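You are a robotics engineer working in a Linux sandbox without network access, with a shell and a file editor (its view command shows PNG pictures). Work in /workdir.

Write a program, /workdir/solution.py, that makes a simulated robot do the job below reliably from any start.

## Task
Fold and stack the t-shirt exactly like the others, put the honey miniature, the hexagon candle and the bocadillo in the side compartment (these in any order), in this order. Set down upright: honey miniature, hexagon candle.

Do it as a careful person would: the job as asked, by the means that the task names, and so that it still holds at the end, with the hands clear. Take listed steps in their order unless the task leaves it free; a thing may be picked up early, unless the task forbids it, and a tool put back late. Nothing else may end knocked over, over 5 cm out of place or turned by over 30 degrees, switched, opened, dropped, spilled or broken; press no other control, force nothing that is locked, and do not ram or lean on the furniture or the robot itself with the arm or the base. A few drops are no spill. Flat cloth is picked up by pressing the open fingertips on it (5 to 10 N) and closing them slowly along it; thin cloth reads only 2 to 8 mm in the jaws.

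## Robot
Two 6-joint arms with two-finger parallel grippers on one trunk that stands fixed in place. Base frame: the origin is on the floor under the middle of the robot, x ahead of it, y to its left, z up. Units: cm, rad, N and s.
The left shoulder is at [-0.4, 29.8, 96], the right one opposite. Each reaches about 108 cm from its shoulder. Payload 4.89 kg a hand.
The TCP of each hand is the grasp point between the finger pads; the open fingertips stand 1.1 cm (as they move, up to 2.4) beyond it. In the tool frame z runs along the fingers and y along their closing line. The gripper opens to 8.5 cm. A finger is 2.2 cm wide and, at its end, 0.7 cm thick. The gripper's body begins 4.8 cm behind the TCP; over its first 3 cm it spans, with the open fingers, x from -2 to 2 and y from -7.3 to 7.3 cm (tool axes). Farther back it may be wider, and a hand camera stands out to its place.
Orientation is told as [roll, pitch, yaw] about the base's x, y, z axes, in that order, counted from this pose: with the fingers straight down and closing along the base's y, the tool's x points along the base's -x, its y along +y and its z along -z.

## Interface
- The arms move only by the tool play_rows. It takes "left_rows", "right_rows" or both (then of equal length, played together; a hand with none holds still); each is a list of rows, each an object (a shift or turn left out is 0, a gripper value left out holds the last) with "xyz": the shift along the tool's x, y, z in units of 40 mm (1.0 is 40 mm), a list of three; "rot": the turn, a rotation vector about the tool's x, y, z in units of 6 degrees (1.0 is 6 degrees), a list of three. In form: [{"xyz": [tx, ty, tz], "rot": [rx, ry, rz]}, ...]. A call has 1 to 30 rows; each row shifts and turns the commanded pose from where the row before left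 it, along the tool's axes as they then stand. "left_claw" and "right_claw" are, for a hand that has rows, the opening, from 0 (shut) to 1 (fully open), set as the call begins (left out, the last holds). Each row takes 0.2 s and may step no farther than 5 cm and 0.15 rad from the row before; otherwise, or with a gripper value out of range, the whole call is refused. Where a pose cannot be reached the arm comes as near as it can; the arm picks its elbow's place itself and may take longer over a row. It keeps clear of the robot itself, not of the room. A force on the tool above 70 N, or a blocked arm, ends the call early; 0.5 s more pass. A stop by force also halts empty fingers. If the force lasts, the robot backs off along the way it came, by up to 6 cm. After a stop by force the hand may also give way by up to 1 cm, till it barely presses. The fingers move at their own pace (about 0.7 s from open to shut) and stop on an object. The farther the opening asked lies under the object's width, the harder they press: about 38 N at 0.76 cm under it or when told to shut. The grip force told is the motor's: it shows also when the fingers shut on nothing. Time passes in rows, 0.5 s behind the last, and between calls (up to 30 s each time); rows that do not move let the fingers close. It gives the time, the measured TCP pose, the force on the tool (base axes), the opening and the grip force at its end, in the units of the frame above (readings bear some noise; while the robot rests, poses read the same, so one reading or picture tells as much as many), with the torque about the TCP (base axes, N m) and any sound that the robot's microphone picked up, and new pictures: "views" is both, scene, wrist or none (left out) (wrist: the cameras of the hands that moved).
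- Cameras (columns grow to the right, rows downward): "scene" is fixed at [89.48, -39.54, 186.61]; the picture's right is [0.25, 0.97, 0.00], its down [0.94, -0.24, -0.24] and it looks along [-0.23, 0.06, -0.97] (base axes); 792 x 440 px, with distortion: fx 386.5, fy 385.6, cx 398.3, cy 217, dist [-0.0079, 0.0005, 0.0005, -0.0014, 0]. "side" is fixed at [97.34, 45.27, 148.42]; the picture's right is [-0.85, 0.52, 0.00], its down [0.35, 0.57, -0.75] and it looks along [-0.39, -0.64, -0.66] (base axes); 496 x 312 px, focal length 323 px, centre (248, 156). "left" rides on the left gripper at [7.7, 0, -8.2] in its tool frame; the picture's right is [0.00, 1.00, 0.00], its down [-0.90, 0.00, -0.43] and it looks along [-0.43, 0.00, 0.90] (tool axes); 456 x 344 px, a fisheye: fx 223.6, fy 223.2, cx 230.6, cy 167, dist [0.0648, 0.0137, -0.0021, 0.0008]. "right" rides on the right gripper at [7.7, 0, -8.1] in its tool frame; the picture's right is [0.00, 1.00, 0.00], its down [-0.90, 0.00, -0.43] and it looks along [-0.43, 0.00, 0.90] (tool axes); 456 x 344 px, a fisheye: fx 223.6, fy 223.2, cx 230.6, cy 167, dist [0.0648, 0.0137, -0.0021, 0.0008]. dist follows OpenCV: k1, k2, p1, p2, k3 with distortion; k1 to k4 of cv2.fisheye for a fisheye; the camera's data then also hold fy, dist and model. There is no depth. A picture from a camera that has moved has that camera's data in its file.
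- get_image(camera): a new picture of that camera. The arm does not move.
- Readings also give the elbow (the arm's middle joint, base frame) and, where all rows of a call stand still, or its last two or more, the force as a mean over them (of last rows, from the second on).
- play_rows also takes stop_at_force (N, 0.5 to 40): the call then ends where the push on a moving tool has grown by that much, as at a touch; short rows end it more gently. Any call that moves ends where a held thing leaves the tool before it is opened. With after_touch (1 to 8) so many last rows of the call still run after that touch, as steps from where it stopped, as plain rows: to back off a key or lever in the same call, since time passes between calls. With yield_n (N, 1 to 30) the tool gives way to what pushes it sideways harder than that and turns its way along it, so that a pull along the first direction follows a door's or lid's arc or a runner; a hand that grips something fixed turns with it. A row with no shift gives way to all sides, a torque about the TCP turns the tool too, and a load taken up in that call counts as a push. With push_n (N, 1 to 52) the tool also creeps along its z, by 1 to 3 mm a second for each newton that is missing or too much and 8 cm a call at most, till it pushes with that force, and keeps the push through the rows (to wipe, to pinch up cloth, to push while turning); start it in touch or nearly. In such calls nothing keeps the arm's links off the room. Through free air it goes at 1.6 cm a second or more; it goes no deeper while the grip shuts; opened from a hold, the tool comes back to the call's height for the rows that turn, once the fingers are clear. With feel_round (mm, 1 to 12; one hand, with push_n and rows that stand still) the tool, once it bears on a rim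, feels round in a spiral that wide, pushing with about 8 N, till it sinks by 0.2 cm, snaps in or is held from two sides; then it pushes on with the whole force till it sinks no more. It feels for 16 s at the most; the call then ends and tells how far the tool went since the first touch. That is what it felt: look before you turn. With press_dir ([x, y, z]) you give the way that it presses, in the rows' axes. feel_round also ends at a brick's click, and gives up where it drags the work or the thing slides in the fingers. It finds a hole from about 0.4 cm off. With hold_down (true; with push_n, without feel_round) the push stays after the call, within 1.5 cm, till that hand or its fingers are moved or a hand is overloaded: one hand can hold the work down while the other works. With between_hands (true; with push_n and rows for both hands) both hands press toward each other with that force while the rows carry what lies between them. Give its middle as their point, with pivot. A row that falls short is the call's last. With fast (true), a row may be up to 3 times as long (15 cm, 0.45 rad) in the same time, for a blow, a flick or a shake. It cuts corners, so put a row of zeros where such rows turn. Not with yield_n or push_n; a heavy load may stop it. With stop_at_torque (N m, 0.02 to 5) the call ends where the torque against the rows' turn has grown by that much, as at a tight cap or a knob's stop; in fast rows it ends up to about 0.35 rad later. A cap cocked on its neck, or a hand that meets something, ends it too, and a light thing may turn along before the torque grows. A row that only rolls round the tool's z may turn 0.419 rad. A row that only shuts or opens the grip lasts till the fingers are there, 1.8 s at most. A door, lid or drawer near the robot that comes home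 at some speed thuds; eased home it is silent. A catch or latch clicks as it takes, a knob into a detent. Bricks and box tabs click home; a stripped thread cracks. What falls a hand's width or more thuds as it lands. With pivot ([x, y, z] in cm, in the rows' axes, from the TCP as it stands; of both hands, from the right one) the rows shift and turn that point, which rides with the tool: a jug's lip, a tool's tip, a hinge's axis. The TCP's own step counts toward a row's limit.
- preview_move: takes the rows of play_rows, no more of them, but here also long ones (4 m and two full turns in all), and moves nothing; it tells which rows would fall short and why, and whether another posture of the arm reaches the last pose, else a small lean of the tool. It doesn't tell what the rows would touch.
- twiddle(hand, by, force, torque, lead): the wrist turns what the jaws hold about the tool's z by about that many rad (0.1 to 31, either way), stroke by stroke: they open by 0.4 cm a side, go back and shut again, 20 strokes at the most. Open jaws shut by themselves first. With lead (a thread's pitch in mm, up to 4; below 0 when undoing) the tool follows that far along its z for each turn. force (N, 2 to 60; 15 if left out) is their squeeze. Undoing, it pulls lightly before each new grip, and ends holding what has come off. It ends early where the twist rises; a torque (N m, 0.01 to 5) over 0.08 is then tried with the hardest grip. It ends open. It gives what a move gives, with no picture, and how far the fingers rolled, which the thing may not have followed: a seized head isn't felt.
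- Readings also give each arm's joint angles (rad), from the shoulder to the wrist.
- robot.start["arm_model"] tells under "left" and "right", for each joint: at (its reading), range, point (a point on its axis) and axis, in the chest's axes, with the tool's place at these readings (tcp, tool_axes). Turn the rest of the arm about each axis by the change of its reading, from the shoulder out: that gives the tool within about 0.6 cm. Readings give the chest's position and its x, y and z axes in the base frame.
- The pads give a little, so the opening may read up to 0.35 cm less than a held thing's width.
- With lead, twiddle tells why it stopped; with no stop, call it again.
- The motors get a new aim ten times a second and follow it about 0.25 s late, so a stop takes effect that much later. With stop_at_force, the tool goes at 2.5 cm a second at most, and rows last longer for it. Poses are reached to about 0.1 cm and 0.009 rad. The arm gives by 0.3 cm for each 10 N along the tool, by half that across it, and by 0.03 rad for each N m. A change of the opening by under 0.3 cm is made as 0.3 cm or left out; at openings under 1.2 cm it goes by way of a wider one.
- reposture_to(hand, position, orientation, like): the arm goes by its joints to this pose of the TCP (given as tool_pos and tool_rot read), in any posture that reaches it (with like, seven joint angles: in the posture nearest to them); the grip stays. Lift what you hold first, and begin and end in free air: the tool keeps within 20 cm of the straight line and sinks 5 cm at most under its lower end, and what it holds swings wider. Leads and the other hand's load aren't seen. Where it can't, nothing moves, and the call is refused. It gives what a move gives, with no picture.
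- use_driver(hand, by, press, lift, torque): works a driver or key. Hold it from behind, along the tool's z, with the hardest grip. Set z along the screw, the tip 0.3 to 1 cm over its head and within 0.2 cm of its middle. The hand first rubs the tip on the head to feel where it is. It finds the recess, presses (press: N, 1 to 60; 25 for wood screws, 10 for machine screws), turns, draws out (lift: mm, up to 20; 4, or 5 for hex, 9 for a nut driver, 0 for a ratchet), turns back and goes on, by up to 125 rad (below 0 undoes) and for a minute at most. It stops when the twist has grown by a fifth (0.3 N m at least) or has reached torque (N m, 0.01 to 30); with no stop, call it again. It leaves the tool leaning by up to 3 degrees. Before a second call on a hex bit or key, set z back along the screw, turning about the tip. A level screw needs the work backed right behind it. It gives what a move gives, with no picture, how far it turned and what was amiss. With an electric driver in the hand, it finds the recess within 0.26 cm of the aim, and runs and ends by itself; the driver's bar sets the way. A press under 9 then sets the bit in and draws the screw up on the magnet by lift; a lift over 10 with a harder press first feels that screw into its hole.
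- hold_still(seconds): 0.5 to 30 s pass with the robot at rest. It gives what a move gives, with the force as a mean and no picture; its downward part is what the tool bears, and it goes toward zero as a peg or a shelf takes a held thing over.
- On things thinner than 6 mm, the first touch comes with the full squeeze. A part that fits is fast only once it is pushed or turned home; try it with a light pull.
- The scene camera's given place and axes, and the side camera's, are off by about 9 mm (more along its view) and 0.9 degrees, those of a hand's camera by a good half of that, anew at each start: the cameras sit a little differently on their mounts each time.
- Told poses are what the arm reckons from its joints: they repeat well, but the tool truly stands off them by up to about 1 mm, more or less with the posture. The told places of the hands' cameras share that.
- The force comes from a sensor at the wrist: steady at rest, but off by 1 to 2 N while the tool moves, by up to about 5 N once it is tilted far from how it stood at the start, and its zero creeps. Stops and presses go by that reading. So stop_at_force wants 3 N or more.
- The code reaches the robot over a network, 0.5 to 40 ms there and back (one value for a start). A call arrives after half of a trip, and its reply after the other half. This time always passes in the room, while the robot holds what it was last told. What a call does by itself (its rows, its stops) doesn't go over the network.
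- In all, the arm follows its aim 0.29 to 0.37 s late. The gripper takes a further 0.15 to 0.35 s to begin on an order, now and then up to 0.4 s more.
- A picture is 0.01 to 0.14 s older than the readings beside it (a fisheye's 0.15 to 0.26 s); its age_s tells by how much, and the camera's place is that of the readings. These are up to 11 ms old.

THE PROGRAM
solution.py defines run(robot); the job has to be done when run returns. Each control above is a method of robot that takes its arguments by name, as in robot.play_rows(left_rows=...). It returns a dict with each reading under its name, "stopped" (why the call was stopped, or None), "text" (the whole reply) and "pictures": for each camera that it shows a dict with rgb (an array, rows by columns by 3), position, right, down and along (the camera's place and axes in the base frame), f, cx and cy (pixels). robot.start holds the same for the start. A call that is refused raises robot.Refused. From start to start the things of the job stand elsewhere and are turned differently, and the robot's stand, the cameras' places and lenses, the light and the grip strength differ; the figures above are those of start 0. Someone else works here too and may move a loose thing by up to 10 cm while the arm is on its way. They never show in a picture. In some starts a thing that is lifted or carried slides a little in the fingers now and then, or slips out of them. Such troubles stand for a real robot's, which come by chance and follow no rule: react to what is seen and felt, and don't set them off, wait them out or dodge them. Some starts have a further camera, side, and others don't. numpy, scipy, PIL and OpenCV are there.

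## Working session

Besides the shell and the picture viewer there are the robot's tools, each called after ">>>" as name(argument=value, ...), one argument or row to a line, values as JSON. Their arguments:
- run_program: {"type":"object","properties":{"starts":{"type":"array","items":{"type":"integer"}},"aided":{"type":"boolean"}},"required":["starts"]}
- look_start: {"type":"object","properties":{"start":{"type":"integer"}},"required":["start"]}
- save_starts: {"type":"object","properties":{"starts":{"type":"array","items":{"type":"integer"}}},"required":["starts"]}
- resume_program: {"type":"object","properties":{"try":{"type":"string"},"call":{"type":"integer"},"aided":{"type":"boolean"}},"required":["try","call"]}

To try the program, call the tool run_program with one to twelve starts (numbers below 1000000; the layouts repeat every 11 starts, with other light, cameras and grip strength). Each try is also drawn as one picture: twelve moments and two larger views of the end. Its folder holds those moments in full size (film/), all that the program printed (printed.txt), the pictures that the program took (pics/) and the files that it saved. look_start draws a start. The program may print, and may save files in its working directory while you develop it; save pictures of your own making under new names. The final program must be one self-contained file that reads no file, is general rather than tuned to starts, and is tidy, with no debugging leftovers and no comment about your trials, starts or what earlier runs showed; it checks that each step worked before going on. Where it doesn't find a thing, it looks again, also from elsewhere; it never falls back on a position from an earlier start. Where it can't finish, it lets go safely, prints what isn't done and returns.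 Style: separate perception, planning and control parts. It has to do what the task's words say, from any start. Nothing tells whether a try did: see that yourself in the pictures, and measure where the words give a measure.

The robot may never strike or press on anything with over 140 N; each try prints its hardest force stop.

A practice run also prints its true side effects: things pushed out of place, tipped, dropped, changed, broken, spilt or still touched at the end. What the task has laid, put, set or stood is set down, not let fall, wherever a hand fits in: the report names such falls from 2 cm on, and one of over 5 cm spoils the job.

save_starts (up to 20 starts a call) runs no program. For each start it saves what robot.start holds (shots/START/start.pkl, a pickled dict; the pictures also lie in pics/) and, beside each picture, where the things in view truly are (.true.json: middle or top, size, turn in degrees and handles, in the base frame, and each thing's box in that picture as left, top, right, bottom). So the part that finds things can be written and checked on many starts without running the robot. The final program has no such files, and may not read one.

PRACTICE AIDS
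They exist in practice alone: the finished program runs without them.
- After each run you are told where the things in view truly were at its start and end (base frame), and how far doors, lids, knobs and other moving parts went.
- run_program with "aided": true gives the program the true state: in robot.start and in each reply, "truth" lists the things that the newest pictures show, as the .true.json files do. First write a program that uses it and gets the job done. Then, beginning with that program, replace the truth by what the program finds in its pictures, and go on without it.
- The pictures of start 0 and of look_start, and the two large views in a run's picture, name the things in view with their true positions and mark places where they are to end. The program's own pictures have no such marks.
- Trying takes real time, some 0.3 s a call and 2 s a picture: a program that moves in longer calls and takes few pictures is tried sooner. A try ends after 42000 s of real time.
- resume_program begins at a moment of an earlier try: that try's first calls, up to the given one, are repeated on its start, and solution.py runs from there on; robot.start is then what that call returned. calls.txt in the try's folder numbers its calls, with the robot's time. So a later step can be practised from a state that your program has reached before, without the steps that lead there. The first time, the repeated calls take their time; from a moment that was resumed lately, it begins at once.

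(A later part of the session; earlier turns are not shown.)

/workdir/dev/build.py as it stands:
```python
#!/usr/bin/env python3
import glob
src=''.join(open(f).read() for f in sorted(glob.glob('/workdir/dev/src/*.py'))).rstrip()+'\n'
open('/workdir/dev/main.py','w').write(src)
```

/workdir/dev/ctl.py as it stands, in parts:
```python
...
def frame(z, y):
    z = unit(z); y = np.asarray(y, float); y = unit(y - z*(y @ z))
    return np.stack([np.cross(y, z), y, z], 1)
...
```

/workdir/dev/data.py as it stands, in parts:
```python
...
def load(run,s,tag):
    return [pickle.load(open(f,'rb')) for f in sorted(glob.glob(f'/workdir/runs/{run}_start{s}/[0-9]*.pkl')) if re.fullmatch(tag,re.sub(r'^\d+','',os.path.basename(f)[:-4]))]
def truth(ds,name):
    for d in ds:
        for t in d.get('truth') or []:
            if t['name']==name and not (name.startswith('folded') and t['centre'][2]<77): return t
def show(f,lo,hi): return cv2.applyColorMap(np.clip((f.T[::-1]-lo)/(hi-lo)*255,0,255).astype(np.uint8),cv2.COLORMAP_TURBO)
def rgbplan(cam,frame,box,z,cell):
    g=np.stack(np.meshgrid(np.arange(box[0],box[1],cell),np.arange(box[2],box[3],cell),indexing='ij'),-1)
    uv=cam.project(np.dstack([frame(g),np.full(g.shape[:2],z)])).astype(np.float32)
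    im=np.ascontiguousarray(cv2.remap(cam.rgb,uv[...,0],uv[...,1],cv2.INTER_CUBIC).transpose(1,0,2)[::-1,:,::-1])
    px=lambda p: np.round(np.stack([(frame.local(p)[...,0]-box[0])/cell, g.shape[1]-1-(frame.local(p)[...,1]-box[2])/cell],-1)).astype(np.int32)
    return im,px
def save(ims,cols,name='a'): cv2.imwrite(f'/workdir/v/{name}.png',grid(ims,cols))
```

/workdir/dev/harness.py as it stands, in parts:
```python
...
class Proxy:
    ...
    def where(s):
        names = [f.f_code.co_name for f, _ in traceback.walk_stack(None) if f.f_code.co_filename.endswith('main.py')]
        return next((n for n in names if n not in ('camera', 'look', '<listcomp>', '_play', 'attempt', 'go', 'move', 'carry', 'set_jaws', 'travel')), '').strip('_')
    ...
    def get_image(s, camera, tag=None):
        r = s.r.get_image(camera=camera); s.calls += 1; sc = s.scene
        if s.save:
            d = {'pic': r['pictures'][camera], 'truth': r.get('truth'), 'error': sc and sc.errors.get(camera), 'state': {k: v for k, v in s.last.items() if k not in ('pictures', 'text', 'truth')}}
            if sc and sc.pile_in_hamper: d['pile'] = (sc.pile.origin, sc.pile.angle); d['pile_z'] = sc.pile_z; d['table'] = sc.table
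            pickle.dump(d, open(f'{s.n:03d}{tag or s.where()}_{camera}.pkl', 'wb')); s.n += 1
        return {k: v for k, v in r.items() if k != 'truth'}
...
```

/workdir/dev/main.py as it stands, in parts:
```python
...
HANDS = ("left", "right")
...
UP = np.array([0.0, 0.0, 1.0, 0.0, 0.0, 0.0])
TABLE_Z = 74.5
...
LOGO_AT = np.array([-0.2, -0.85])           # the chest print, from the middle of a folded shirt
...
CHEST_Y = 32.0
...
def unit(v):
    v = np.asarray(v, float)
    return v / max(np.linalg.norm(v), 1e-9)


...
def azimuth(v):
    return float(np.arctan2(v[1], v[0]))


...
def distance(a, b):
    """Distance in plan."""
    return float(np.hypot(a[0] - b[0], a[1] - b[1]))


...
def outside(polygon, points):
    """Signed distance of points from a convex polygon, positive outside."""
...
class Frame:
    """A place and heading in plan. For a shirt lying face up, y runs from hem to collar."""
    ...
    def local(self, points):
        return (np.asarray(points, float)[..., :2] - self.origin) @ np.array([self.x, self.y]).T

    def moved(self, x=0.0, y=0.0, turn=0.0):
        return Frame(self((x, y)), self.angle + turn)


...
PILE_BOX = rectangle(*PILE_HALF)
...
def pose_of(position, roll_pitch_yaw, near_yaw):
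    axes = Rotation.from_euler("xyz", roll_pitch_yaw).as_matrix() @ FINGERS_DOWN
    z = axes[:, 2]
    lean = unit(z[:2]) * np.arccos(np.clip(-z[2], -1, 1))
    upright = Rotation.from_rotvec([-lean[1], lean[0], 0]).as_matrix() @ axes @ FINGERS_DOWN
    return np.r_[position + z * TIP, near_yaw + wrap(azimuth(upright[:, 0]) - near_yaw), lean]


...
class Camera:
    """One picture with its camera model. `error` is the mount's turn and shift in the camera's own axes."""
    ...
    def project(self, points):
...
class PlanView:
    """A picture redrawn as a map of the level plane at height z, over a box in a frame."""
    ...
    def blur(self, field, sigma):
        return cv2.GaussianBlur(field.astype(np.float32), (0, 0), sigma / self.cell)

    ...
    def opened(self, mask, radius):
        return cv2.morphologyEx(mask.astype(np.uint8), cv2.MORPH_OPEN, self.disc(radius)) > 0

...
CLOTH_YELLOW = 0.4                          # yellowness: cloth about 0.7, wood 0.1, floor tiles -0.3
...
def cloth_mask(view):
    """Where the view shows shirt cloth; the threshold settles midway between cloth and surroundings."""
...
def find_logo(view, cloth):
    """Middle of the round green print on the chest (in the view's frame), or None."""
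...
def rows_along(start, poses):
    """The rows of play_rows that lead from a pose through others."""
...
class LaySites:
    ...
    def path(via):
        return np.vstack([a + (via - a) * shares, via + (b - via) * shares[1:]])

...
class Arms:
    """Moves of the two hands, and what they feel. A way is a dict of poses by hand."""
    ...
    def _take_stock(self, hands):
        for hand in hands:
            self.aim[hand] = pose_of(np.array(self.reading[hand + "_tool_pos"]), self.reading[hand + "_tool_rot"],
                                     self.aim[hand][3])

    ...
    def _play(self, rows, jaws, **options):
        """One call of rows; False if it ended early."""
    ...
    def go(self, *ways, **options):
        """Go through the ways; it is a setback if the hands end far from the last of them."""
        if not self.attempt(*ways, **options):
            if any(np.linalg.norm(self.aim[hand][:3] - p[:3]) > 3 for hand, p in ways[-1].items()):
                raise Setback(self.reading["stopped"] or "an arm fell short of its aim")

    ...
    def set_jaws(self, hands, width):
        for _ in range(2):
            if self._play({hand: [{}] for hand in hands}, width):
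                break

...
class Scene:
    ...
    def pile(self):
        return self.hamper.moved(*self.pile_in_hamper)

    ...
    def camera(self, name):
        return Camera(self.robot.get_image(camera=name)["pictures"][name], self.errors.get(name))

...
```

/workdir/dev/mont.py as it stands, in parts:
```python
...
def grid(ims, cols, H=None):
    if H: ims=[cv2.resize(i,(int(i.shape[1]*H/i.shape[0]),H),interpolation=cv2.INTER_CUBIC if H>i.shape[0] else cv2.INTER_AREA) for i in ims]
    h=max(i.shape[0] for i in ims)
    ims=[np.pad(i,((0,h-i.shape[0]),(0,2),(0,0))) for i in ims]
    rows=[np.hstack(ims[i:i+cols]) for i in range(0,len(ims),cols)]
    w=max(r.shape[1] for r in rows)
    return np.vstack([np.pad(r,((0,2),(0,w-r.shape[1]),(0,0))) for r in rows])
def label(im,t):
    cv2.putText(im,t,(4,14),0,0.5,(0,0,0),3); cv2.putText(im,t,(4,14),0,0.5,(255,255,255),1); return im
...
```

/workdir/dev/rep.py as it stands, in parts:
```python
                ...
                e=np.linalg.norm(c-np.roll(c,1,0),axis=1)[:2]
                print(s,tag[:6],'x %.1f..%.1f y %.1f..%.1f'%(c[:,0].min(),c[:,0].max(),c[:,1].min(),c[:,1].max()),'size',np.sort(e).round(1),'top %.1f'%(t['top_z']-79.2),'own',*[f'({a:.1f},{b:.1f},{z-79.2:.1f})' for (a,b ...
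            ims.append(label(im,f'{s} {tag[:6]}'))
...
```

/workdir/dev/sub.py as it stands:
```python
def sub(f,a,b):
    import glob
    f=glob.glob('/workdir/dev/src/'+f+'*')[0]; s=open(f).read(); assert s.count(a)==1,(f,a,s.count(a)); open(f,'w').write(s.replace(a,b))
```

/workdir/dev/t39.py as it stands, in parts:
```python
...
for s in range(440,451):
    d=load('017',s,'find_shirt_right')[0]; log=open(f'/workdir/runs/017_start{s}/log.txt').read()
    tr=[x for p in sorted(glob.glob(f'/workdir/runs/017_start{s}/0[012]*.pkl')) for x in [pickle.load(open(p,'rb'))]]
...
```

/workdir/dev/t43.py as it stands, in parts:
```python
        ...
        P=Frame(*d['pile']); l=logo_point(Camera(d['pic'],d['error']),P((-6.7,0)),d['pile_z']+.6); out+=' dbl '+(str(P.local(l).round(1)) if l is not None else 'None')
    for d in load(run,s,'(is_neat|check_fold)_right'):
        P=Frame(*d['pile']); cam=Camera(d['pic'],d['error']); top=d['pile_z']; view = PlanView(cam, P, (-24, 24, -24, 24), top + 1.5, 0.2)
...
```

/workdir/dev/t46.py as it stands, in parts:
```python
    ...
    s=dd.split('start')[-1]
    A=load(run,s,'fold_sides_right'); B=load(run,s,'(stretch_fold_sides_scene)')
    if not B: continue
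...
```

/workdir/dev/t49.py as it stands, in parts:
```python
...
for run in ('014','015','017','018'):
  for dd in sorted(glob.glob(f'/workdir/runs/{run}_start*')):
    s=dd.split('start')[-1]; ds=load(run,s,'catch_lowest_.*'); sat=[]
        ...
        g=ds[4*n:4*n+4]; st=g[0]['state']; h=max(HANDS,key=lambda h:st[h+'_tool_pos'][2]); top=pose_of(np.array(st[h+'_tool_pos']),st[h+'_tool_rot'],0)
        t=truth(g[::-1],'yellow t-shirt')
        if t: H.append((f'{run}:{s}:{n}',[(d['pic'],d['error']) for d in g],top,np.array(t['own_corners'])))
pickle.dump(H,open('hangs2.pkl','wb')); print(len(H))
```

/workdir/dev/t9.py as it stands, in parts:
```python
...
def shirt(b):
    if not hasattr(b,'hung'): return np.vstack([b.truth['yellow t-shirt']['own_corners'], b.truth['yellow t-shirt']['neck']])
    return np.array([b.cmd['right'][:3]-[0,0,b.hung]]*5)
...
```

```bash
cd /workdir/dev; cat > e.py <<'EOF'
from sub import sub
sub('50','''        glaring = camera.rgb[..., :2].min(-1) > 225
        cloth = ndimage.binary_closing(ndimage.binary_opening(
            (2 * green - red - blue > 0.25) & (green - red < 0.03) | glaring, np.ones((3, 3))), np.ones((3, 3)))
''','''        level = camera.rgb[..., :2].min(-1)
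        cloth = (2 * green - red - blue > 0.25) & ((green - red < 0.03) | (level > 140)) | (level > 190)    # lit cloth washes out
        cloth = ndimage.binary_closing(ndimage.binary_opening(cloth, np.ones((3, 3))), np.ones((3, 3)))
''')
EOF
python e.py; python build.py
cat > t51.py <<'EOF'
from main import *; from data import *
ims=[]
for d in load('018',563,'check_lay_right')[:2]:
    cam=Camera(d['pic'],d['error']); pile=Frame(*d['pile']); shirt=Frame((102.2,17.3),np.radians(242.5))
    view = PlanView(cam, shirt.moved(y=42), (-36, 36, -36, 24), TABLE_Z + 0.3, 0.2); cloth = view.opened(cloth_mask(view), 0.4); places=view.frame(view.grid); chest=shirt((0,CHEST_Y))
    near = (np.linalg.norm(places - chest, axis=-1) < 11) & (outside(pile(PILE_BOX), places) > 0); c=cloth&near
    drop=lambda field: view.blur(field * c, 3) / np.maximum(view.blur(c, 3), 1e-3) - field
    darker = drop(view.brightness); ring = np.clip(np.minimum(darker, drop(view.warmth)), 0, 0.25) * c
    print(view.blur(ring,1.6).max(), find_logo(view,c), shirt.local(view.frame(view.grid.reshape(-1,2)[view.blur(ring,1.6).argmax()])))
    ims+=[rgbplan(cam,view.frame,(-36,36,-36,24),TABLE_Z+.3,.2)[0],show(c*1.,0,1),show(darker*c,-.3,.3),show(drop(view.warmth)*c,-.3,.3),show(-drop(view.greenness)*c,-.3,.3)]
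save(ims,5)
EOF
python t51.py
```

```text
0.034195248 None [-0.4 31.4]
0.041870363 None [-0.4 31.2]
```

View /workdir/v/a.png

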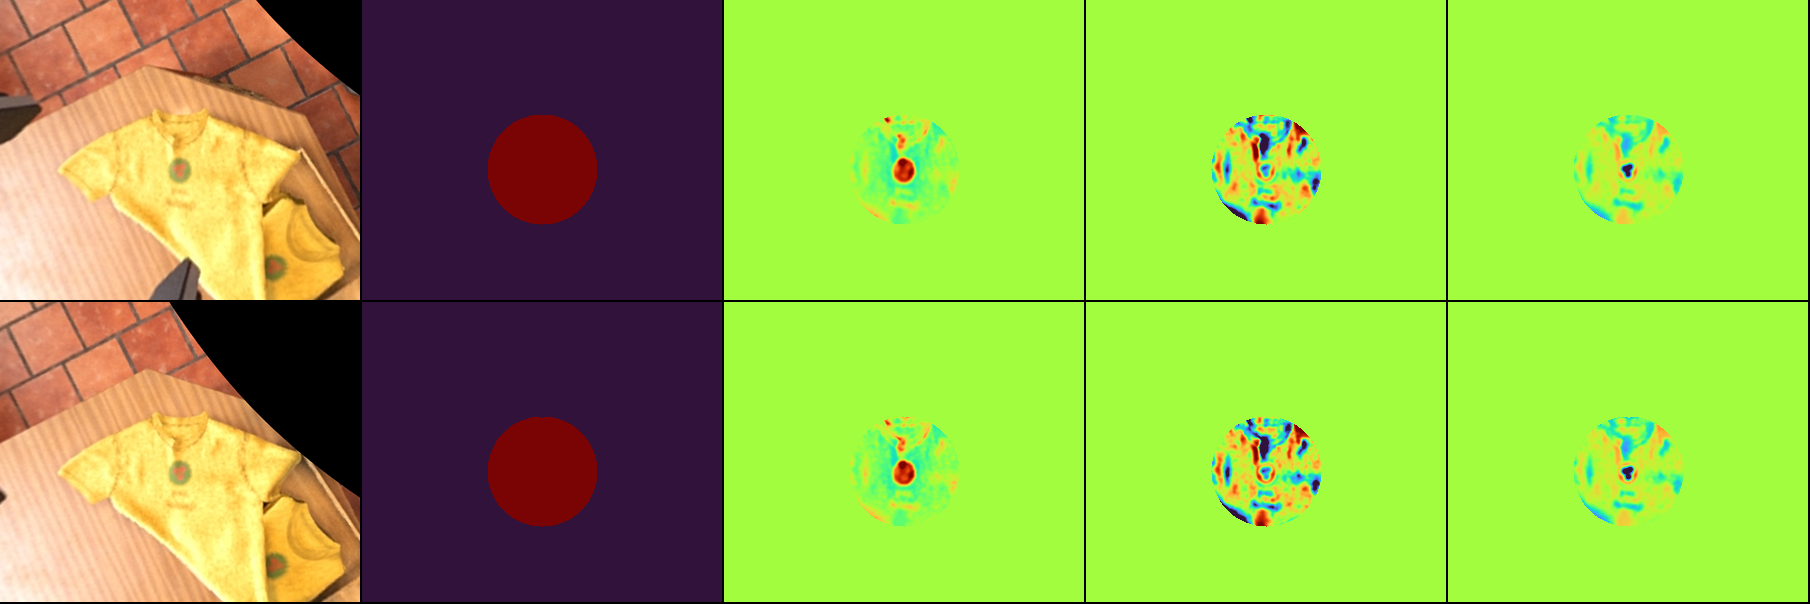

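```bash
cd /workdir/dev; cat > t52.py <<'EOF'
from main import *; from data import *
def resp(view,c):
    inner = ndimage.distance_transform_edt(c) * view.cell > 2.0
    drop=lambda field: view.blur(field * c, 3) / np.maximum(view.blur(c, 3), 1e-3) - field
    darker = drop(view.brightness); w=drop(view.warmth); gb=drop(view.warmth+view.greenness); out=[]
    for f in (w,gb,np.maximum(w,gb)):
        r=np.where(inner,view.blur(np.clip(np.minimum(darker,f),0,.25)*c,1.6),0); out.append((r.max(),view.frame(view.grid.reshape(-1,2)[r.argmax()])))
    return out
R={'up':[],'down':[],'dbl':[],'fin':[],'pile':[],'other':[]}
for run in ('014','015','017','018'):
  for dd in sorted(glob.glob(f'/workdir/runs/{run}_start*')):
    s=dd.split('start')[-1]
    for d in load(run,s,'check_lay_right'):
        t=truth([d],'yellow t-shirt'); k=np.array(t['own_corners'])[:,:2]; n=np.array(t['neck'][:2]); cam=Camera(d['pic'],d['error']); pile=Frame(*d['pile'])
        mid=(k[2]+k[3])/2; up=unit(n-mid); sh=Frame(n-43*up,azimuth(up)); face='up' if (k[2]-k[3])@sh.x>35 else 'down' if (k[2]-k[3])@sh.x<-35 else 'other'
        view = PlanView(cam, sh.moved(y=42), (-36, 36, -36, 24), TABLE_Z + 0.3, 0.2); cloth = view.opened(cloth_mask(view), 0.4); places=view.frame(view.grid); chest=sh((0,CHEST_Y))
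        near = (np.linalg.norm(places - chest, axis=-1) < 11) & (outside(pile(PILE_BOX), places) > 0)
        R[face].append((s,[(r,distance(p,chest)) for r,p in resp(view,cloth&near)]))
    for tag,key,at,z in (('fold_sides_right','dbl',(-6.7,-.5),.6),('(is_neat|check_fold)_right','fin',(-.5,0),2.5),('measure_pile_.*','pile',LOGO_AT,-.5)):
        ref=load(run,s,'find_shirt_right')[:1]
        for d in load(run,s,tag):
            q=d if 'pile' in d else ref[0]; P=Frame(*q['pile']); view = PlanView(Camera(d['pic'],d['error']), Frame(P(at), np.pi / 2), (-12, 12, -12, 12), q['pile_z']+z, 0.15)
            R[key].append((s,[(r,distance(p,P(at))) for r,p in resp(view,ndimage.binary_fill_holes(view.yellowness > CLOTH_YELLOW))]))
for k,v in R.items():
    if not v: continue
    a=np.array([x for _,x in v]); print(k,len(v))
    for i,n in enumerate(('warm','g-b','max')):
        o=np.argsort(a[:,i,0]); print('  ',n,'low',[(v[j][0],round(a[j,i,0],3)) for j in o[:5]].__repr__().replace('np.float64',''),'med %.3f max %.3f'%(np.median(a[:,i,0]),a[:,i,0].max()),'far',[(v[j][0],round(a[j,i,1],1)) for j in range(len(v)) if a[j,i,1]>3.5 and k not in('down','other')][:6].__repr__().replace('np.float64',''))
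EOF
python t52.py
```

```text
up 29
   warm low [('446', (0.024)), ('446', (0.026)), ('563', (0.034)), ('563', (0.042)), ('453', (0.045))] med 0.094 max 0.147 far [('446', (5.5)), ('446', (5.5)), ('453', (6.0))]
   g-b low [('446', (0.022)), ('446', (0.024)), ('453', (0.053)), ('563', (0.057)), ('453', (0.063))] med 0.096 max 0.145 far [('446', (5.5)), ('446', (5.5)), ('453', (5.9))]
   max low [('446', (0.024)), ('446', (0.026)), ('563', (0.075)), ('453', (0.079)), ('453', (0.083))] med 0.131 max 0.166 far [('446', (5.5)), ('446', (5.5)), ('453', (5.8))]
down 8
   warm low [('446', (0.0)), ('449', (0.0)), ('449', (0.0)), ('446', (0.001)), ('445', (0.002))] med 0.002 max 0.006 far []
   g-b low [('449', (0.001)), ('446', (0.001)), ('449', (0.002)), ('446', (0.002)), ('445', (0.005))] med 0.003 max 0.008 far []
   max low [('449', (0.001)), ('446', (0.001)), ('449', (0.002)), ('446', (0.002)), ('445', (0.005))] med 0.003 max 0.008 far []
dbl 39
   warm low [('450', (0.022)), ('330', (0.037)), ('225', (0.044)), ('330', (0.046)), ('226', (0.053))] med 0.083 max 0.130 far []
   g-b low [('450', (0.01)), ('330', (0.047)), ('330', (0.051)), ('555', (0.052)), ('553', (0.054))] med 0.092 max 0.129 far []
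   max low [('450', (0.022)), ('330', (0.071)), ('555', (0.074)), ('330', (0.081)), ('553', (0.084))] med 0.126 max 0.163 far []
fin 37
   warm low [('230', (0.052)), ('558', (0.059)), ('553', (0.063)), ('450', (0.09)), ('447', (0.091))] med 0.105 max 0.128 far []
   g-b low [('553', (0.06)), ('230', (0.068)), ('558', (0.073)), ('450', (0.074)), ('447', (0.084))] med 0.103 max 0.126 far []
   max low [('553', (0.063)), ('230', (0.081)), ('558', (0.086)), ('450', (0.091)), ('447', (0.097))] med 0.120 max 0.158 far []
pile 768
   warm low [('332', (0.0)), ('450', (0.001)), ('563', (0.001)), ('442', (0.001)), ('343', (0.001))] med 0.112 max 0.141 far [('222', (12.1)), ('222', (7.1)), ('222', (15.8)), ('222', (14.1)), ('224', (3.9)), ('226', (3.5))]
   g-b low [('332', (0.0)), ('450', (0.002)), ('442', (0.002)), ('450', (0.002)), ('230', (0.002))] med 0.116 max 0.151 far [('222', (12.5)), ('222', (7.1)), ('222', (16.1)), ('222', (13.9)), ('224', (3.9)), ('226', (3.8))]
   max low [('332', (0.0)), ('450', (0.002)), ('442', (0.002)), ('450', (0.002)), ('563', (0.002))] med 0.149 max 0.170 far [('222', (12.5)), ('222', (7.1)), ('222', (16.0)), ('222', (13.9)), ('224', (3.9)), ('226', (3.5))]
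other 14
   warm low [('563', (0.0)), ('563', (0.0)), ('556', (0.001)), ('556', (0.001)), ('453', (0.027))] med 0.061 max 0.107 far []
   g-b low [('563', (0.001)), ('563', (0.002)), ('556', (0.002)), ('556', (0.002)), ('453', (0.042))] med 0.060 max 0.108 far []
   max low [('563', (0.001)), ('563', (0.002)), ('556', (0.002)), ('556', (0.002)), ('442', (0.057))] med 0.077 max 0.142 far []
```

```bash
cd /workdir/dev; cat > e.py <<'EOF'
from sub import sub
sub('40','''    darker = drop(view.brightness)
    ring = np.clip(np.minimum(darker, drop(view.warmth)), 0, 0.25) * cloth
    response = np.where(inner, view.blur(ring, 1.6), 0)
    if response.max() < 0.045:
        return None
    disc = np.clip(np.minimum(darker, drop(view.warmth + view.greenness)) - 0.03, 0, 0.1)
''','''    darker, less_red, less_green = drop(view.brightness), drop(view.warmth), drop(view.warmth + view.greenness)
    printed = np.clip(np.minimum(darker, np.maximum(less_red, less_green)), 0, 0.25) * cloth     # a crease is darker, but not duller
    response = np.where(inner, view.blur(printed, 1.6), 0)
    if response.max() < 0.048:
        return None
    disc = np.clip(np.minimum(darker, less_green) - 0.03, 0, 0.1)
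''')
EOF
python e.py; python build.py; cat >> t52.py <<'EOF'
a=np.array([x for _,x in R['pile']]); ss=np.array([int(s)%11 for s,_ in R['pile']])
for i,th in ((0,.045),(2,.048)): print('found',((a[:,i,0]>th)&(a[:,i,1]<4.5)).sum(),'false',[(R['pile'][j][0],a[j,i].round(2).tolist()) for j in np.where((a[:,i,0]>th)&(a[:,i,1]>4.5)&(ss!=2))[0]], 'layout2', ((a[:,i,0]>th)&(a[:,i,1]>4.5)&(ss==2)).sum())
EOF
python t52.py | tail -2
```

```text
found 707 false [] layout2 0
found 710 false [] layout2 0
```

```bash
cd /workdir/dev; BOX="(-34,20,-17,17)" CELL=0.14 COLS=5 python rep.py 018 fold_sides | cut -c1-150; sed -E 's/ r[0-9]+\]/]/' ../runs/018_start558/log.txt | awk -F'[][]' '{t=$2+0} t>=140 && t<=185' | cut -c1-170
```

```text
550 fold_s x -21.9..13.1 y -10.7..7.9 size [15.7 33.1] top 3.4 own (-17.7,6.5,-4.5) (10.6,7.9,-0.4) (15.6,1.3,-3.5) (-26.8,-0.0,-2.7) (-6.9,8.7,0.3)
551 fold_s x -26.3..14.7 y -11.2..5.1 size [10.7 41.1] top 2.8 own (-18.4,5.1,-4.5) (6.4,7.7,0.2) (15.3,1.3,-2.9) (-25.5,5.7,-4.3) (-6.8,9.1,0.5)
552 fold_s x -23.8..12.3 y -11.5..8.8 size [16.5 32.6] top 3.8 own (-18.0,3.5,-4.5) (9.2,8.8,0.1) (14.5,0.9,-3.6) (-26.9,-0.3,-3.2) (-6.4,9.0,-1.4)
553 fold_s x -26.8..14.4 y -12.0..3.6 size [14.8 30. ] top 2.8 own (-19.4,5.4,-4.5) (8.3,6.7,0.5) (15.6,2.1,-3.1) (-25.1,4.0,-4.3) (-7.1,8.1,0.5)
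553 fold_s x -24.3..16.3 y -10.5..7.3 size [14.  31.5] top 2.2 own (-20.7,-4.7,-4.5) (6.2,8.6,0.3) (15.8,2.3,-3.3) (-24.3,7.3,-4.1) (-7.8,9.8,0.2)
554 fold_s x -22.7..15.7 y -10.7..5.5 size [ 9.6 33.2] top 4.2 own (-17.5,3.7,-4.5) (8.8,8.3,0.3) (15.1,1.3,-2.6) (-26.3,0.4,-3.1) (-7.4,9.2,0.3)
554 fold_s x -22.8..14.1 y -10.7..5.9 size [11.  33.2] top 2.6 own (-21.4,2.2,-4.5) (7.0,8.8,-0.1) (15.4,3.2,-3.5) (-20.5,8.0,-4.0) (-6.7,8.9,0.2)
555 fold_s x -29.0..15.3 y -11.6..2.7 size [ 9.8 34. ] top 3.8 own (-19.6,5.7,-4.5) (8.7,7.7,1.0) (15.1,2.1,-3.3) (-29.0,2.7,-4.6) (-7.3,8.7,0.2)
558 fold_s x -28.5..13.1 y -11.0..8.7 size [16.8 38.7] top 3.6 own (-18.0,6.3,-4.5) (8.9,8.0,0.2) (16.0,0.4,-3.4) (-28.5,1.3,-4.4) (-6.1,9.0,0.2)
559 fold_s x -27.8..12.8 y -10.3..8.2 size [15.8 33.7] top 3.5 own (-18.1,4.9,-4.5) (8.8,7.4,0.2) (15.4,1.8,-3.2) (-27.6,1.1,-4.2) (-7.3,8.0,0.7)
560 fold_s x -26.0..14.9 y -11.6..3.0 size [13.5 40.9] top 3.0 own (-18.8,6.9,-4.5) (8.2,5.5,0.4) (15.1,1.0,-2.8) (-26.0,3.0,-3.9) (-6.4,9.7,0.2)
#99 [142s]    fit_hamper (F(63.7,-17.9,213.2) 0.0509) cpu0.0
#101 [146s]      press L[ 71.98 -13.2   81.72] F[-1.5  0.1  7.2] w5.6 R[ 60.33 -21.34  81.88] F[-0.2  0.2  7.5] w5.56
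#102 [148s]      pinch L[ 72.09 -13.14  82.08] F[-1.1  1.  13.3] w0.72 R[ 60.35 -21.31  81.88] F[0.3 0.8 8.1] w5.56
#103 [151s]      pinch L[ 72.1  -13.14  82.08] F[-0.6  0.6 12.5] w0.72 R[ 60.41 -21.42  82.26] F[ 0.5 -1.7 14.2] w0.44
#107 [156s]      press L[ 72.12 -13.16  82.08] F[-0.6 -0.1 12.9] w0.72 R[ 60.86 -20.99  81.86] F[-0.8 -0.1  6.4] w5.6
#108 [159s]      pinch L[ 72.11 -13.16  82.08] F[ 0.1  0.  12.7] w0.72 R[ 60.96 -21.06  82.25] F[ 2.  -2.  13.4] w0.6
#110 [163s]      stretch L[ 68.01  -9.34 115.76] F[-0.8 -1.3  0.4] w0.6 R[ 56.5  -17.85 115.8 ] F[ 1.   0.1 -0.4] w0.56
#110 [163s]    span 12.4
#116 [171s] > _pat
#122 [181s] < _pat None L[ 76.46 -22.89  89.36] F[-0.6 -0.2 -2. ] w3.0 R[ 65.02 -31.37  89.57] F[-0.2 -0.1 -0.6] w3.04
#122 [181s] < fold_sides None L[ 76.46 -22.89  89.36] F[-0.6 -0.2 -2. ] w3.0 R[ 65.02 -31.37  89.57] F[-0.2 -0.1 -0.6] w3.04
#122 [181s] > check_fold
#124 [184s]    judge_fold (1.15 1.14) cpu0.0
#124 [184s] < check_fold None L[ 50.81  21.13 108.4 ] F[-0.3 -1.6 -0.8] w8.52 R[ 60.73 -23.65 114.54] F[-0.3 -0.2 -0.5] w8.52
#124 [184s] > put_down
#124 [184s] < put_down None L[ 50.81  21.13 108.4 ] F[-0.3 -1.6 -0.8] w8.52 R[ 60.73 -23.65 114.54] F[-0.3 -0.2 -0.5] w8.52
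```

View /workdir/v/a.png

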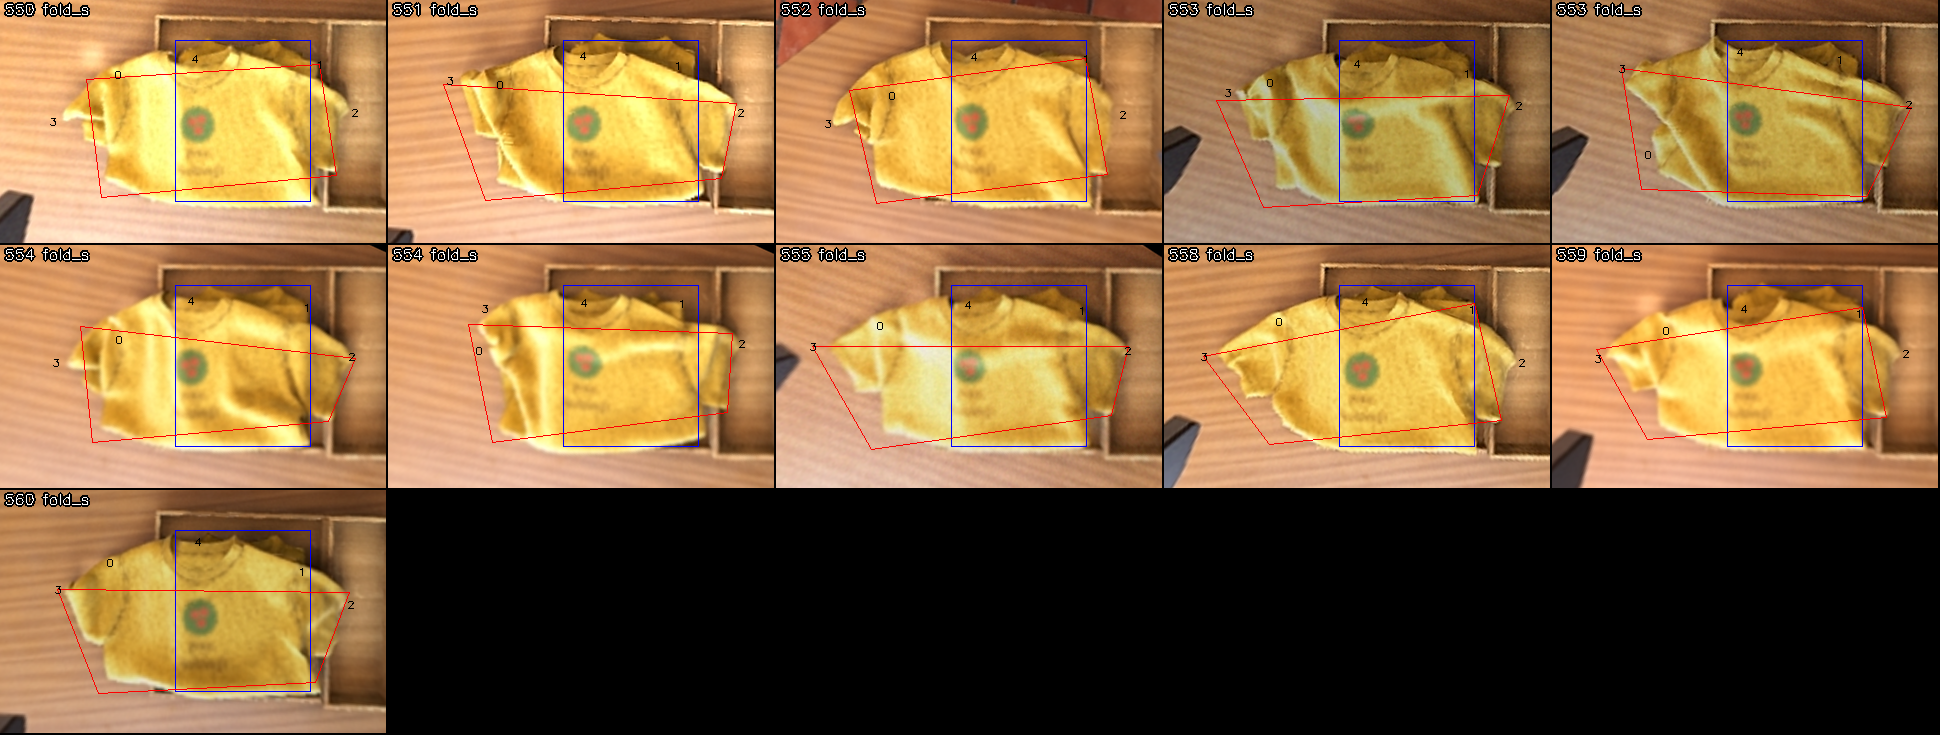

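```bash
cd /workdir/dev; cat > t53.py <<'EOF'
from main import *; from data import *
import sys; ims=[]
for s in sys.argv[2:]:
  for cam in ('scene','side'):
    for d in load(sys.argv[1],s,'stretch_fold_sides_'+cam)[:1]:
        P=Frame(*d['pile']); c=Camera(d['pic']); u,v=np.int32(c.project(np.r_[P((9,0)),100])); r=85
        im=np.pad(c.rgb[...,::-1],((r,r),(r,r),(0,0)))[v:v+2*r,u:u+2*r]; im=cv2.resize(im,None,fx=2,fy=2,interpolation=cv2.INTER_CUBIC); t=truth([d],'yellow t-shirt'); k=np.array(t['own_corners']+[t['neck']])
        for i,p in enumerate(c.project(k)): cv2.putText(im,str(i),tuple(np.int32((p-(u-r,v-r))*2)+[-3,4]),0,.45,(255,0,0),1)
        ims.append(label(im,s))
        if cam=='scene': print(s,*[f'({a:.1f},{b:.1f},{z-79.2:.1f})' for (a,b),z in zip(P.local(k),k[:,2])],[P.local(pose_of(np.array(d['state'][h+'_tool_pos']),d['state'][h+'_tool_rot'],0)).round(1) for h in HANDS])
save(ims,6)
EOF
python t53.py 018 550 551 552 553 554 555 558 559 560
```

```text
550 (10.3,7.7,10.2) (9.9,7.9,28.6) (13.1,3.0,23.9) (4.8,1.3,2.1) (8.7,10.5,25.5) [array([ 9. , -7.2]), array([9., 6.])]
551 (9.2,6.8,7.9) (9.8,9.2,33.0) (11.9,2.3,23.9) (5.1,3.3,2.1) (7.8,10.8,26.8) [array([ 9. , -7.2]), array([9. , 5.9])]
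552 (10.1,7.1,10.4) (9.7,9.4,29.2) (12.9,1.7,23.7) (5.2,2.9,2.0) (8.8,10.9,26.1) [array([ 9.1, -7.2]), array([9. , 5.8])]
553 (10.1,6.1,9.3) (9.4,8.0,30.1) (12.7,2.5,23.7) (4.3,2.5,3.0) (8.1,9.3,26.4) [array([ 9. , -7.1]), array([9., 6.])]
554 (10.9,6.5,10.1) (10.0,8.9,30.1) (13.0,1.8,23.5) (5.0,0.5,2.5) (8.9,9.8,26.1) [array([ 9.1, -7.3]), array([9. , 5.9])]
555 (10.7,6.1,9.3) (9.9,8.4,30.5) (12.9,1.2,23.3) (5.2,1.4,2.6) (8.4,9.8,26.1) [array([ 9.1, -7.2]), array([9. , 5.9])]
558 (10.3,8.2,10.1) (10.1,9.1,29.3) (13.6,2.4,24.8) (5.2,0.4,4.7) (7.0,10.1,27.6) [array([ 9. , -7.2]), array([9. , 5.2])]
559 (9.4,7.9,11.3) (10.3,9.2,29.8) (13.4,3.7,24.7) (6.0,4.4,3.9) (8.3,10.3,28.7) [array([ 9.1, -7.6]), array([9.1, 5.7])]
560 (10.6,8.0,9.1) (10.1,9.0,30.3) (12.3,2.4,24.1) (4.4,2.3,2.1) (8.3,11.5,25.8) [array([ 9., -7.]), array([8.9, 6.1])]
```

View /workdir/v/a.png

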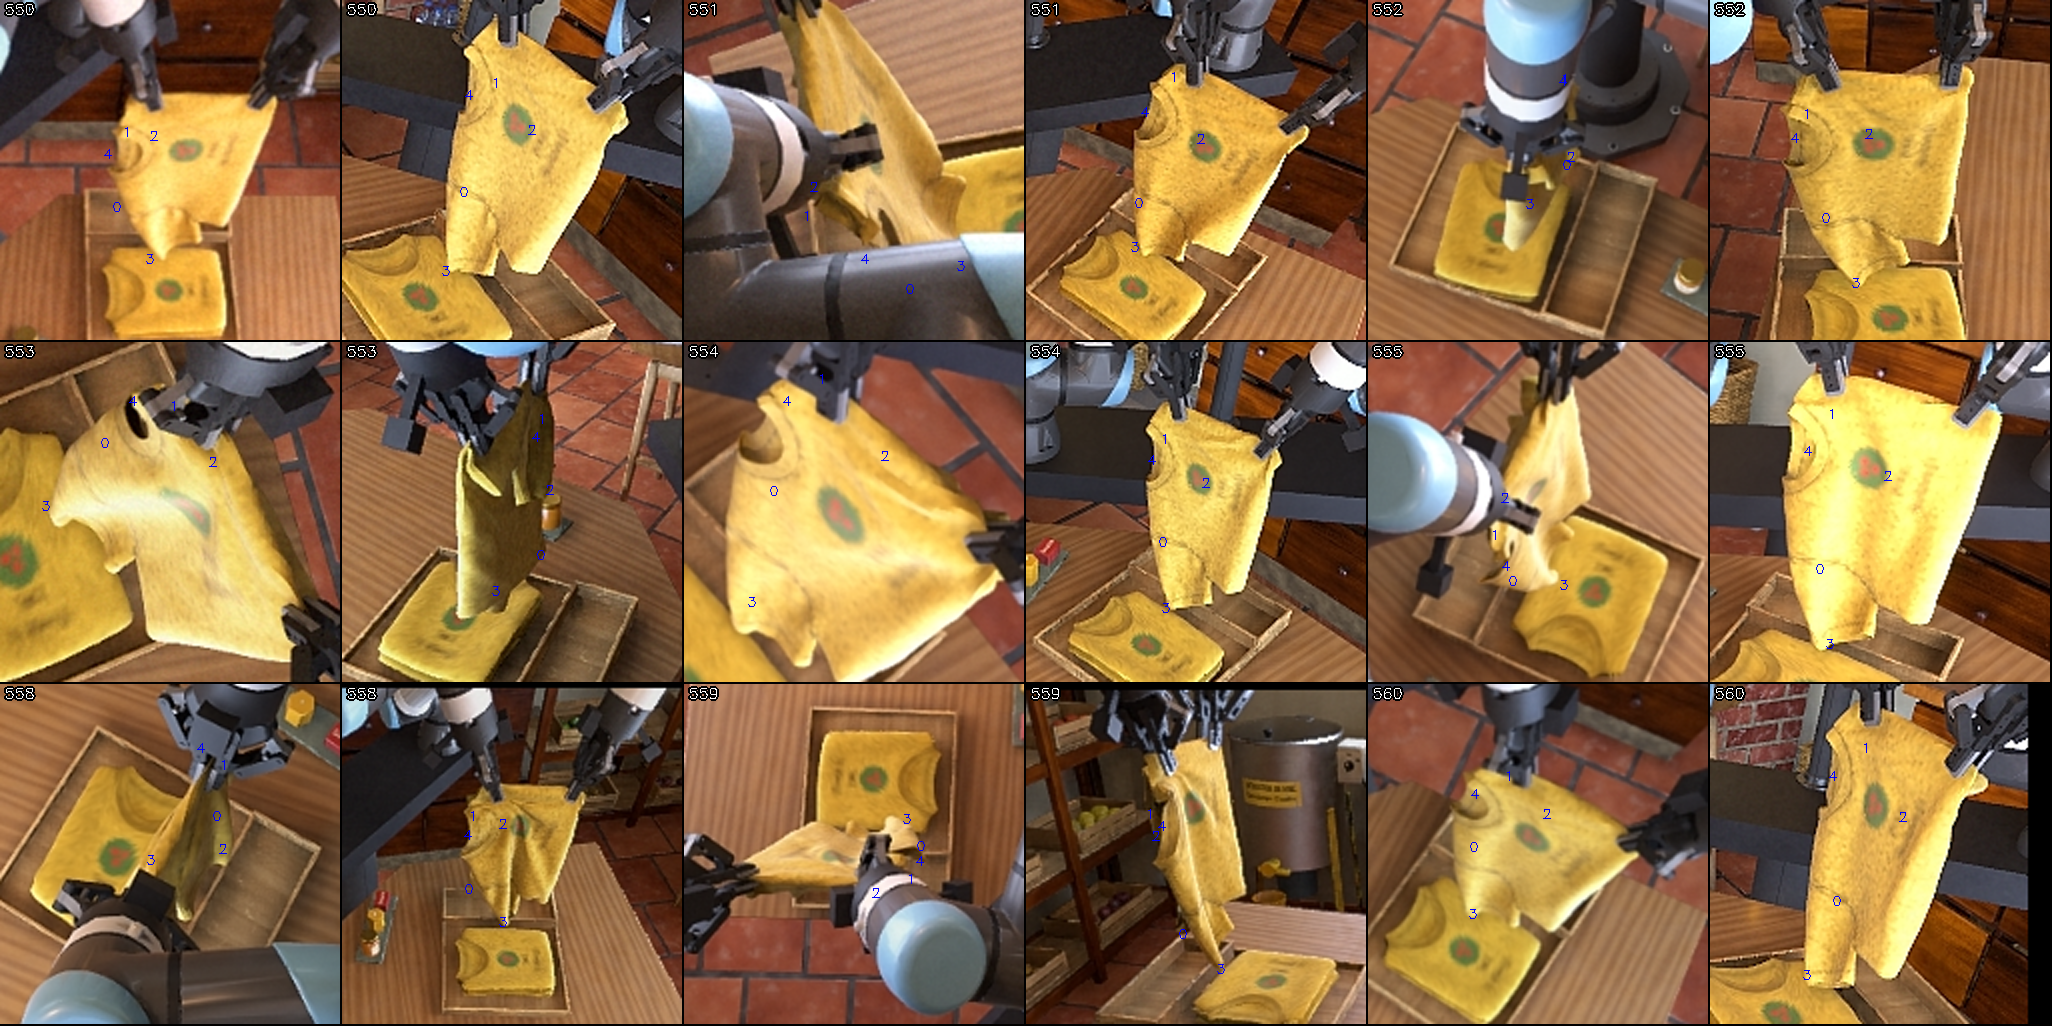

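```bash
cd /workdir/dev; grep -l push_n *.py; grep -n "push_n" exp*.py mot.py | cut -c1-200 | head -8
cat > rs.py <<'EOF'
"""resume experiments"""
import numpy as np, pickle
from main import *
np.set_printoptions(precision=2, suppress=True)
P=Frame((58.4,-15.7),np.radians(232))
def show(robot,a,tag):
    r=a.reading; t=robot.get_image(camera='scene')['truth']; f=[P.local(np.array(x['centre'])).round(1).tolist()+[x.get('tilt')] for x in t if x['name'].startswith('folded')]
    loc=lambda v:np.r_[np.array(v[:2])@P.x,np.array(v[:2])@P.y,v[2]]
    print(tag,'%.1f'%r['clock'],*[f"{h[0]} z{r[h+'_tool_pos'][2]} F{loc(r[h+'_force']).round(0)} T{loc(r[h+'_torque'])} w{r[h+'_width']}" for h in HANDS],f[:1])
def run(robot):
    a=Arms(robot); v=open('/workdir/dev/variant.txt').read().split()
    show(robot,a,'start')
    for h in HANDS:
        if v[0]=='base': a.set_jaws([h],0)
        if v[0]=='rise':
            up=rows_along(a.aim[h],[a.aim[h]+UP*float(v[2])]); a._play({h:[{}]*int(v[1])+up},0)
        show(robot,a,h)
    a.go({h:a.aim[h]+UP*3 for h in HANDS}); show(robot,a,'up')
EOF
echo "rise 5 0.4" > variant.txt; cat > ../solution.py <<'EOF'
import sys
sys.path.insert(0, '/workdir/dev')
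def run(robot):
    import rs
    rs.run(robot)
EOF
```

```text
ctl.py
mot.py
mot.py:77:        if s.last['stopped'] or short or 'push_n' in k: s.sync([h for h in HANDS if h+'_rows' in k])
```

>>> resume_program(
  try="018_start554",
  call=102,
  aided=true,
)

```text
start 554: the program ran to its end; ended at 170 s after 7 calls; force stops 0; side effects: farm tee is still touched; picture: runs/019_start554/film.png
truly, at the start (base frame, cm): yellow t-shirt middle [90.0, -82.6, 77.7], its own corners (two of the hem, then the upper outer ends) [[92.7, -80.4, 74.7], [89.2, -81.1, 74.6], [80.2, -78.8, 74.6], [97.3, -89.6, 75.0]], the middle of its top edge [87.6, -86.8, 74.7], 19% lying open; honey miniature middle [51.3, -40.7, 78.1], turned 156.0 degrees; side compartment top [44.4, -5.0, 75.1], turned 142.0 degrees; hexagon candle middle [44.6, -37.7, 77.8], turned 156.0 degrees; bocadillo middle [37.4, -34.5, 76.6], turned 156.0 degrees; folded yellow t-shirt middle [58.4, -15.7, 78.2], turned 143.0 degrees; gift hamper middle [54.5, -12.8, 76.3], turned 142.0 degrees; folded yellow t-shirt middle [58.5, -16.5, 76.1], turned 142.0 degrees; gift board middle [44.2, -37.5, 74.9], turned 156.0 degrees
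truly, at the end (base frame, cm): yellow t-shirt middle [63.7, -17.2, 79.4], its own corners (two of the hem, then the upper outer ends) [[69.4, -28.4, 74.7], [48.9, -18.4, 79.7], [46.9, -8.8, 78.2], [79.9, -30.2, 75.3]], the middle of its top edge [56.7, -25.5, 79.5], 44% lying open; honey miniature middle [51.3, -40.7, 78.1], turned 156.0 degrees; side compartment top [44.7, -5.0, 75.1], turned 142.0 degrees; hexagon candle middle [44.6, -37.7, 77.8], turned 156.0 degrees; bocadillo middle [37.4, -34.5, 76.6], turned 156.0 degrees; folded yellow t-shirt middle [60.7, -16.3, 78.2], turned 140.0 degrees; gift hamper middle [54.8, -12.9, 76.3], turned 142.0 degrees; folded yellow t-shirt middle [60.6, -16.9, 76.1], turned 140.0 degrees; gift board middle [44.2, -37.5, 74.9], turned 156.0 degrees
start 154.0 l z81.92 F[ 3.  1. 10.] T[-0.18  0.08  0.09] w5.56 r z81.81 F[ 1.  1. 11.] T[-0.12 -0.13 -0.01] w5.6 [[0.0, 0.0, 0]]
left 161.2 l z82.34 F[ 1.  1. 11.] T[-0.28  0.08  0.02] w0.64 r z81.81 F[ 0.  1. 11.] T[-0.12 -0.13 -0.01] w5.6 [[0.0, 0.0, 0]]
right 167.9 l z82.33 F[ 6.  0. 12.] T[-0.3  -0.07  0.04] w0.6 r z82.25 F[3. 2. 8.] T[-0.11 -0.16  0.02] w0.72 [[-2.2, -0.9, 0]]
up 169.5 l z84.96 F[-0.  2.  0.] T[-0.26 -0.01 -0.03] w0.44 r z84.83 F[ 0.  0. -0.] T[-0.1   0.03 -0.01] w0.72 [[-2.2, -0.9, 0]]
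```

```bash
cd /workdir/dev; cat > e.py <<'EOF'
s=open('rs.py').read()
s=s.replace("        show(robot,a,h)\n","""        if v[0]=='steps':
            for w in (4.5,3.5,2.5,1.5): a.set_jaws([h],w); show(robot,a,f'{h}{w}')
            a.set_jaws([h],0)
        show(robot,a,h)
""")
open('rs.py','w').write(s)
EOF
python e.py; echo steps > variant.txt
```

```text
(no output)
```

>>> resume_program(
  try="018_start554",
  call=102,
  aided=true,
)

```text
start 554: the program ran to its end; ended at 179 s after 23 calls; force stops 0; side effects: farm tee is still touched; picture: runs/020_start554/film.png
truly, at the start (base frame, cm): yellow t-shirt middle [90.0, -82.6, 77.7], its own corners (two of the hem, then the upper outer ends) [[92.7, -80.4, 74.7], [89.2, -81.1, 74.6], [80.2, -78.8, 74.6], [97.3, -89.6, 75.0]], the middle of its top edge [87.6, -86.8, 74.7], 19% lying open; honey miniature middle [51.3, -40.7, 78.1], turned 156.0 degrees; side compartment top [44.4, -5.0, 75.1], turned 142.0 degrees; hexagon candle middle [44.6, -37.7, 77.8], turned 156.0 degrees; bocadillo middle [37.4, -34.5, 76.6], turned 156.0 degrees; folded yellow t-shirt middle [58.4, -15.7, 78.2], turned 143.0 degrees; gift hamper middle [54.5, -12.8, 76.3], turned 142.0 degrees; folded yellow t-shirt middle [58.5, -16.5, 76.1], turned 142.0 degrees; gift board middle [44.2, -37.5, 74.9], turned 156.0 degrees
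truly, at the end (base frame, cm): yellow t-shirt middle [63.8, -17.1, 79.7], its own corners (two of the hem, then the upper outer ends) [[69.1, -31.2, 76.7], [50.3, -19.1, 77.9], [50.4, -10.4, 78.1], [79.1, -30.0, 75.1]], the middle of its top edge [56.1, -25.1, 79.4], 40% lying open; honey miniature middle [51.3, -40.7, 78.1], turned 156.0 degrees; side compartment top [48.1, -7.8, 75.1], turned 142.0 degrees; hexagon candle middle [44.6, -37.7, 77.8], turned 156.0 degrees; bocadillo middle [37.4, -34.5, 76.6], turned 156.0 degrees; gift hamper middle [58.1, -15.7, 76.3], turned 142.0 degrees; folded yellow t-shirt middle [64.1, -19.8, 78.2], turned 138.0 degrees; folded yellow t-shirt middle [63.7, -20.2, 76.1], turned 137.0 degrees; gift board middle [44.2, -37.5, 74.9], turned 156.0 degrees
start 154.0 l z81.92 F[ 3.  1. 10.] T[-0.18  0.08  0.09] w5.56 r z81.81 F[ 1.  1. 11.] T[-0.12 -0.13 -0.01] w5.6 [[0.0, 0.0, 0]]
left4.5 155.6 l z82.03 F[ 3.  0. 12.] T[-0.11 -0.17  0.01] w4.68 r z81.81 F[ 0.  1. 11.] T[-0.09 -0.16  0.01] w5.6 [[0.0, 0.0, 0]]
left3.5 157.3 l z82.14 F[ 5.  1. 14.] T[-0.27 -0.17  0.01] w3.64 r z81.81 F[ 0.  1. 10.] T[-0.13 -0.13 -0.02] w5.6 [[0.0, 0.0, 0]]
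left2.5 158.6 l z82.22 F[ 6.  1. 16.] T[-0.2  -0.13  0.06] w2.64 r z81.81 F[ 0.  1. 10.] T[-0.13 -0.13 -0.02] w5.6 [[-0.1, 0.1, 0]]
left1.5 160.7 l z82.27 F[ 2.  1. 16.] T[-0.23  0.04  0.04] w1.48 r z81.81 F[ 0.  1. 11.] T[-0.13 -0.15 -0.01] w5.6 [[-0.1, 0.1, 0]]
left 166.4 l z82.28 F[ 4.  0. 17.] T[-0.25 -0.04  0.02] w0.68 r z81.81 F[-0.  1. 10.] T[-0.13 -0.1  -0.04] w5.6 [[-0.1, 0.1, 0]]
right4.5 167.9 l z82.29 F[ 3.  1. 17.] T[-0.31 -0.04  0.02] w0.68 r z81.97 F[ 4.  1. 13.] T[-0.08 -0.19 -0.02] w4.64 [[-0.1, 0.1, 0]]
right3.5 169.5 l z82.29 F[ 3.  0. 16.] T[-0.26 -0.01  0.03] w0.68 r z82.08 F[ 4.  3. 17.] T[-0.08 -0.24  0.  ] w3.64 [[-0.1, 0.0, 0]]
right2.5 171.0 l z82.29 F[ 3. -0. 16.] T[-0.22 -0.03  0.01] w0.68 r z82.14 F[ 4.  1. 19.] T[-0.06 -0.29  0.01] w2.64 [[-0.1, 0.0, 0]]
right1.5 172.4 l z82.25 F[ 7. -4. 21.] T[-0.49 -0.25 -0.02] w0.68 r z82.26 F[ 3. -4.  9.] T[-0.08  0.01 -0.06] w1.56 [[-0.3, 0.0, 0]]
right 178.1 l z81.56 F[1. 1. 1.] T[-0.27  0.1   0.06] w0.44 r z82.08 F[ 8.  1. 18.] T[-0.09 -0.05 -0.01] w0.72 [[-7.0, -0.3, 0]]
up 179.1 l z84.57 F[ 1.  1. -0.] T[-0.16  0.14  0.04] w0.44 r z84.39 F[0. 1. 0.] T[-0.13  0.02 -0.04] w0.76 [[-7.0, -0.3, 0]]
```

```bash
cd /workdir/dev; cat > e.py <<'EOF'
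s=open('rs.py').read()
s=s.replace("        show(robot,a,h)\n","""        if v[0]=='two':
            a.set_jaws([h],2.75); show(robot,a,f'{h} half')
            a.go({h:a.aim[h]+UP*float(v[1])},jaws=0,rest=4)
        show(robot,a,h)
""")
open('rs.py','w').write(s)
EOF
python e.py; echo "two 0.5" > variant.txt
```

```text
(no output)
```

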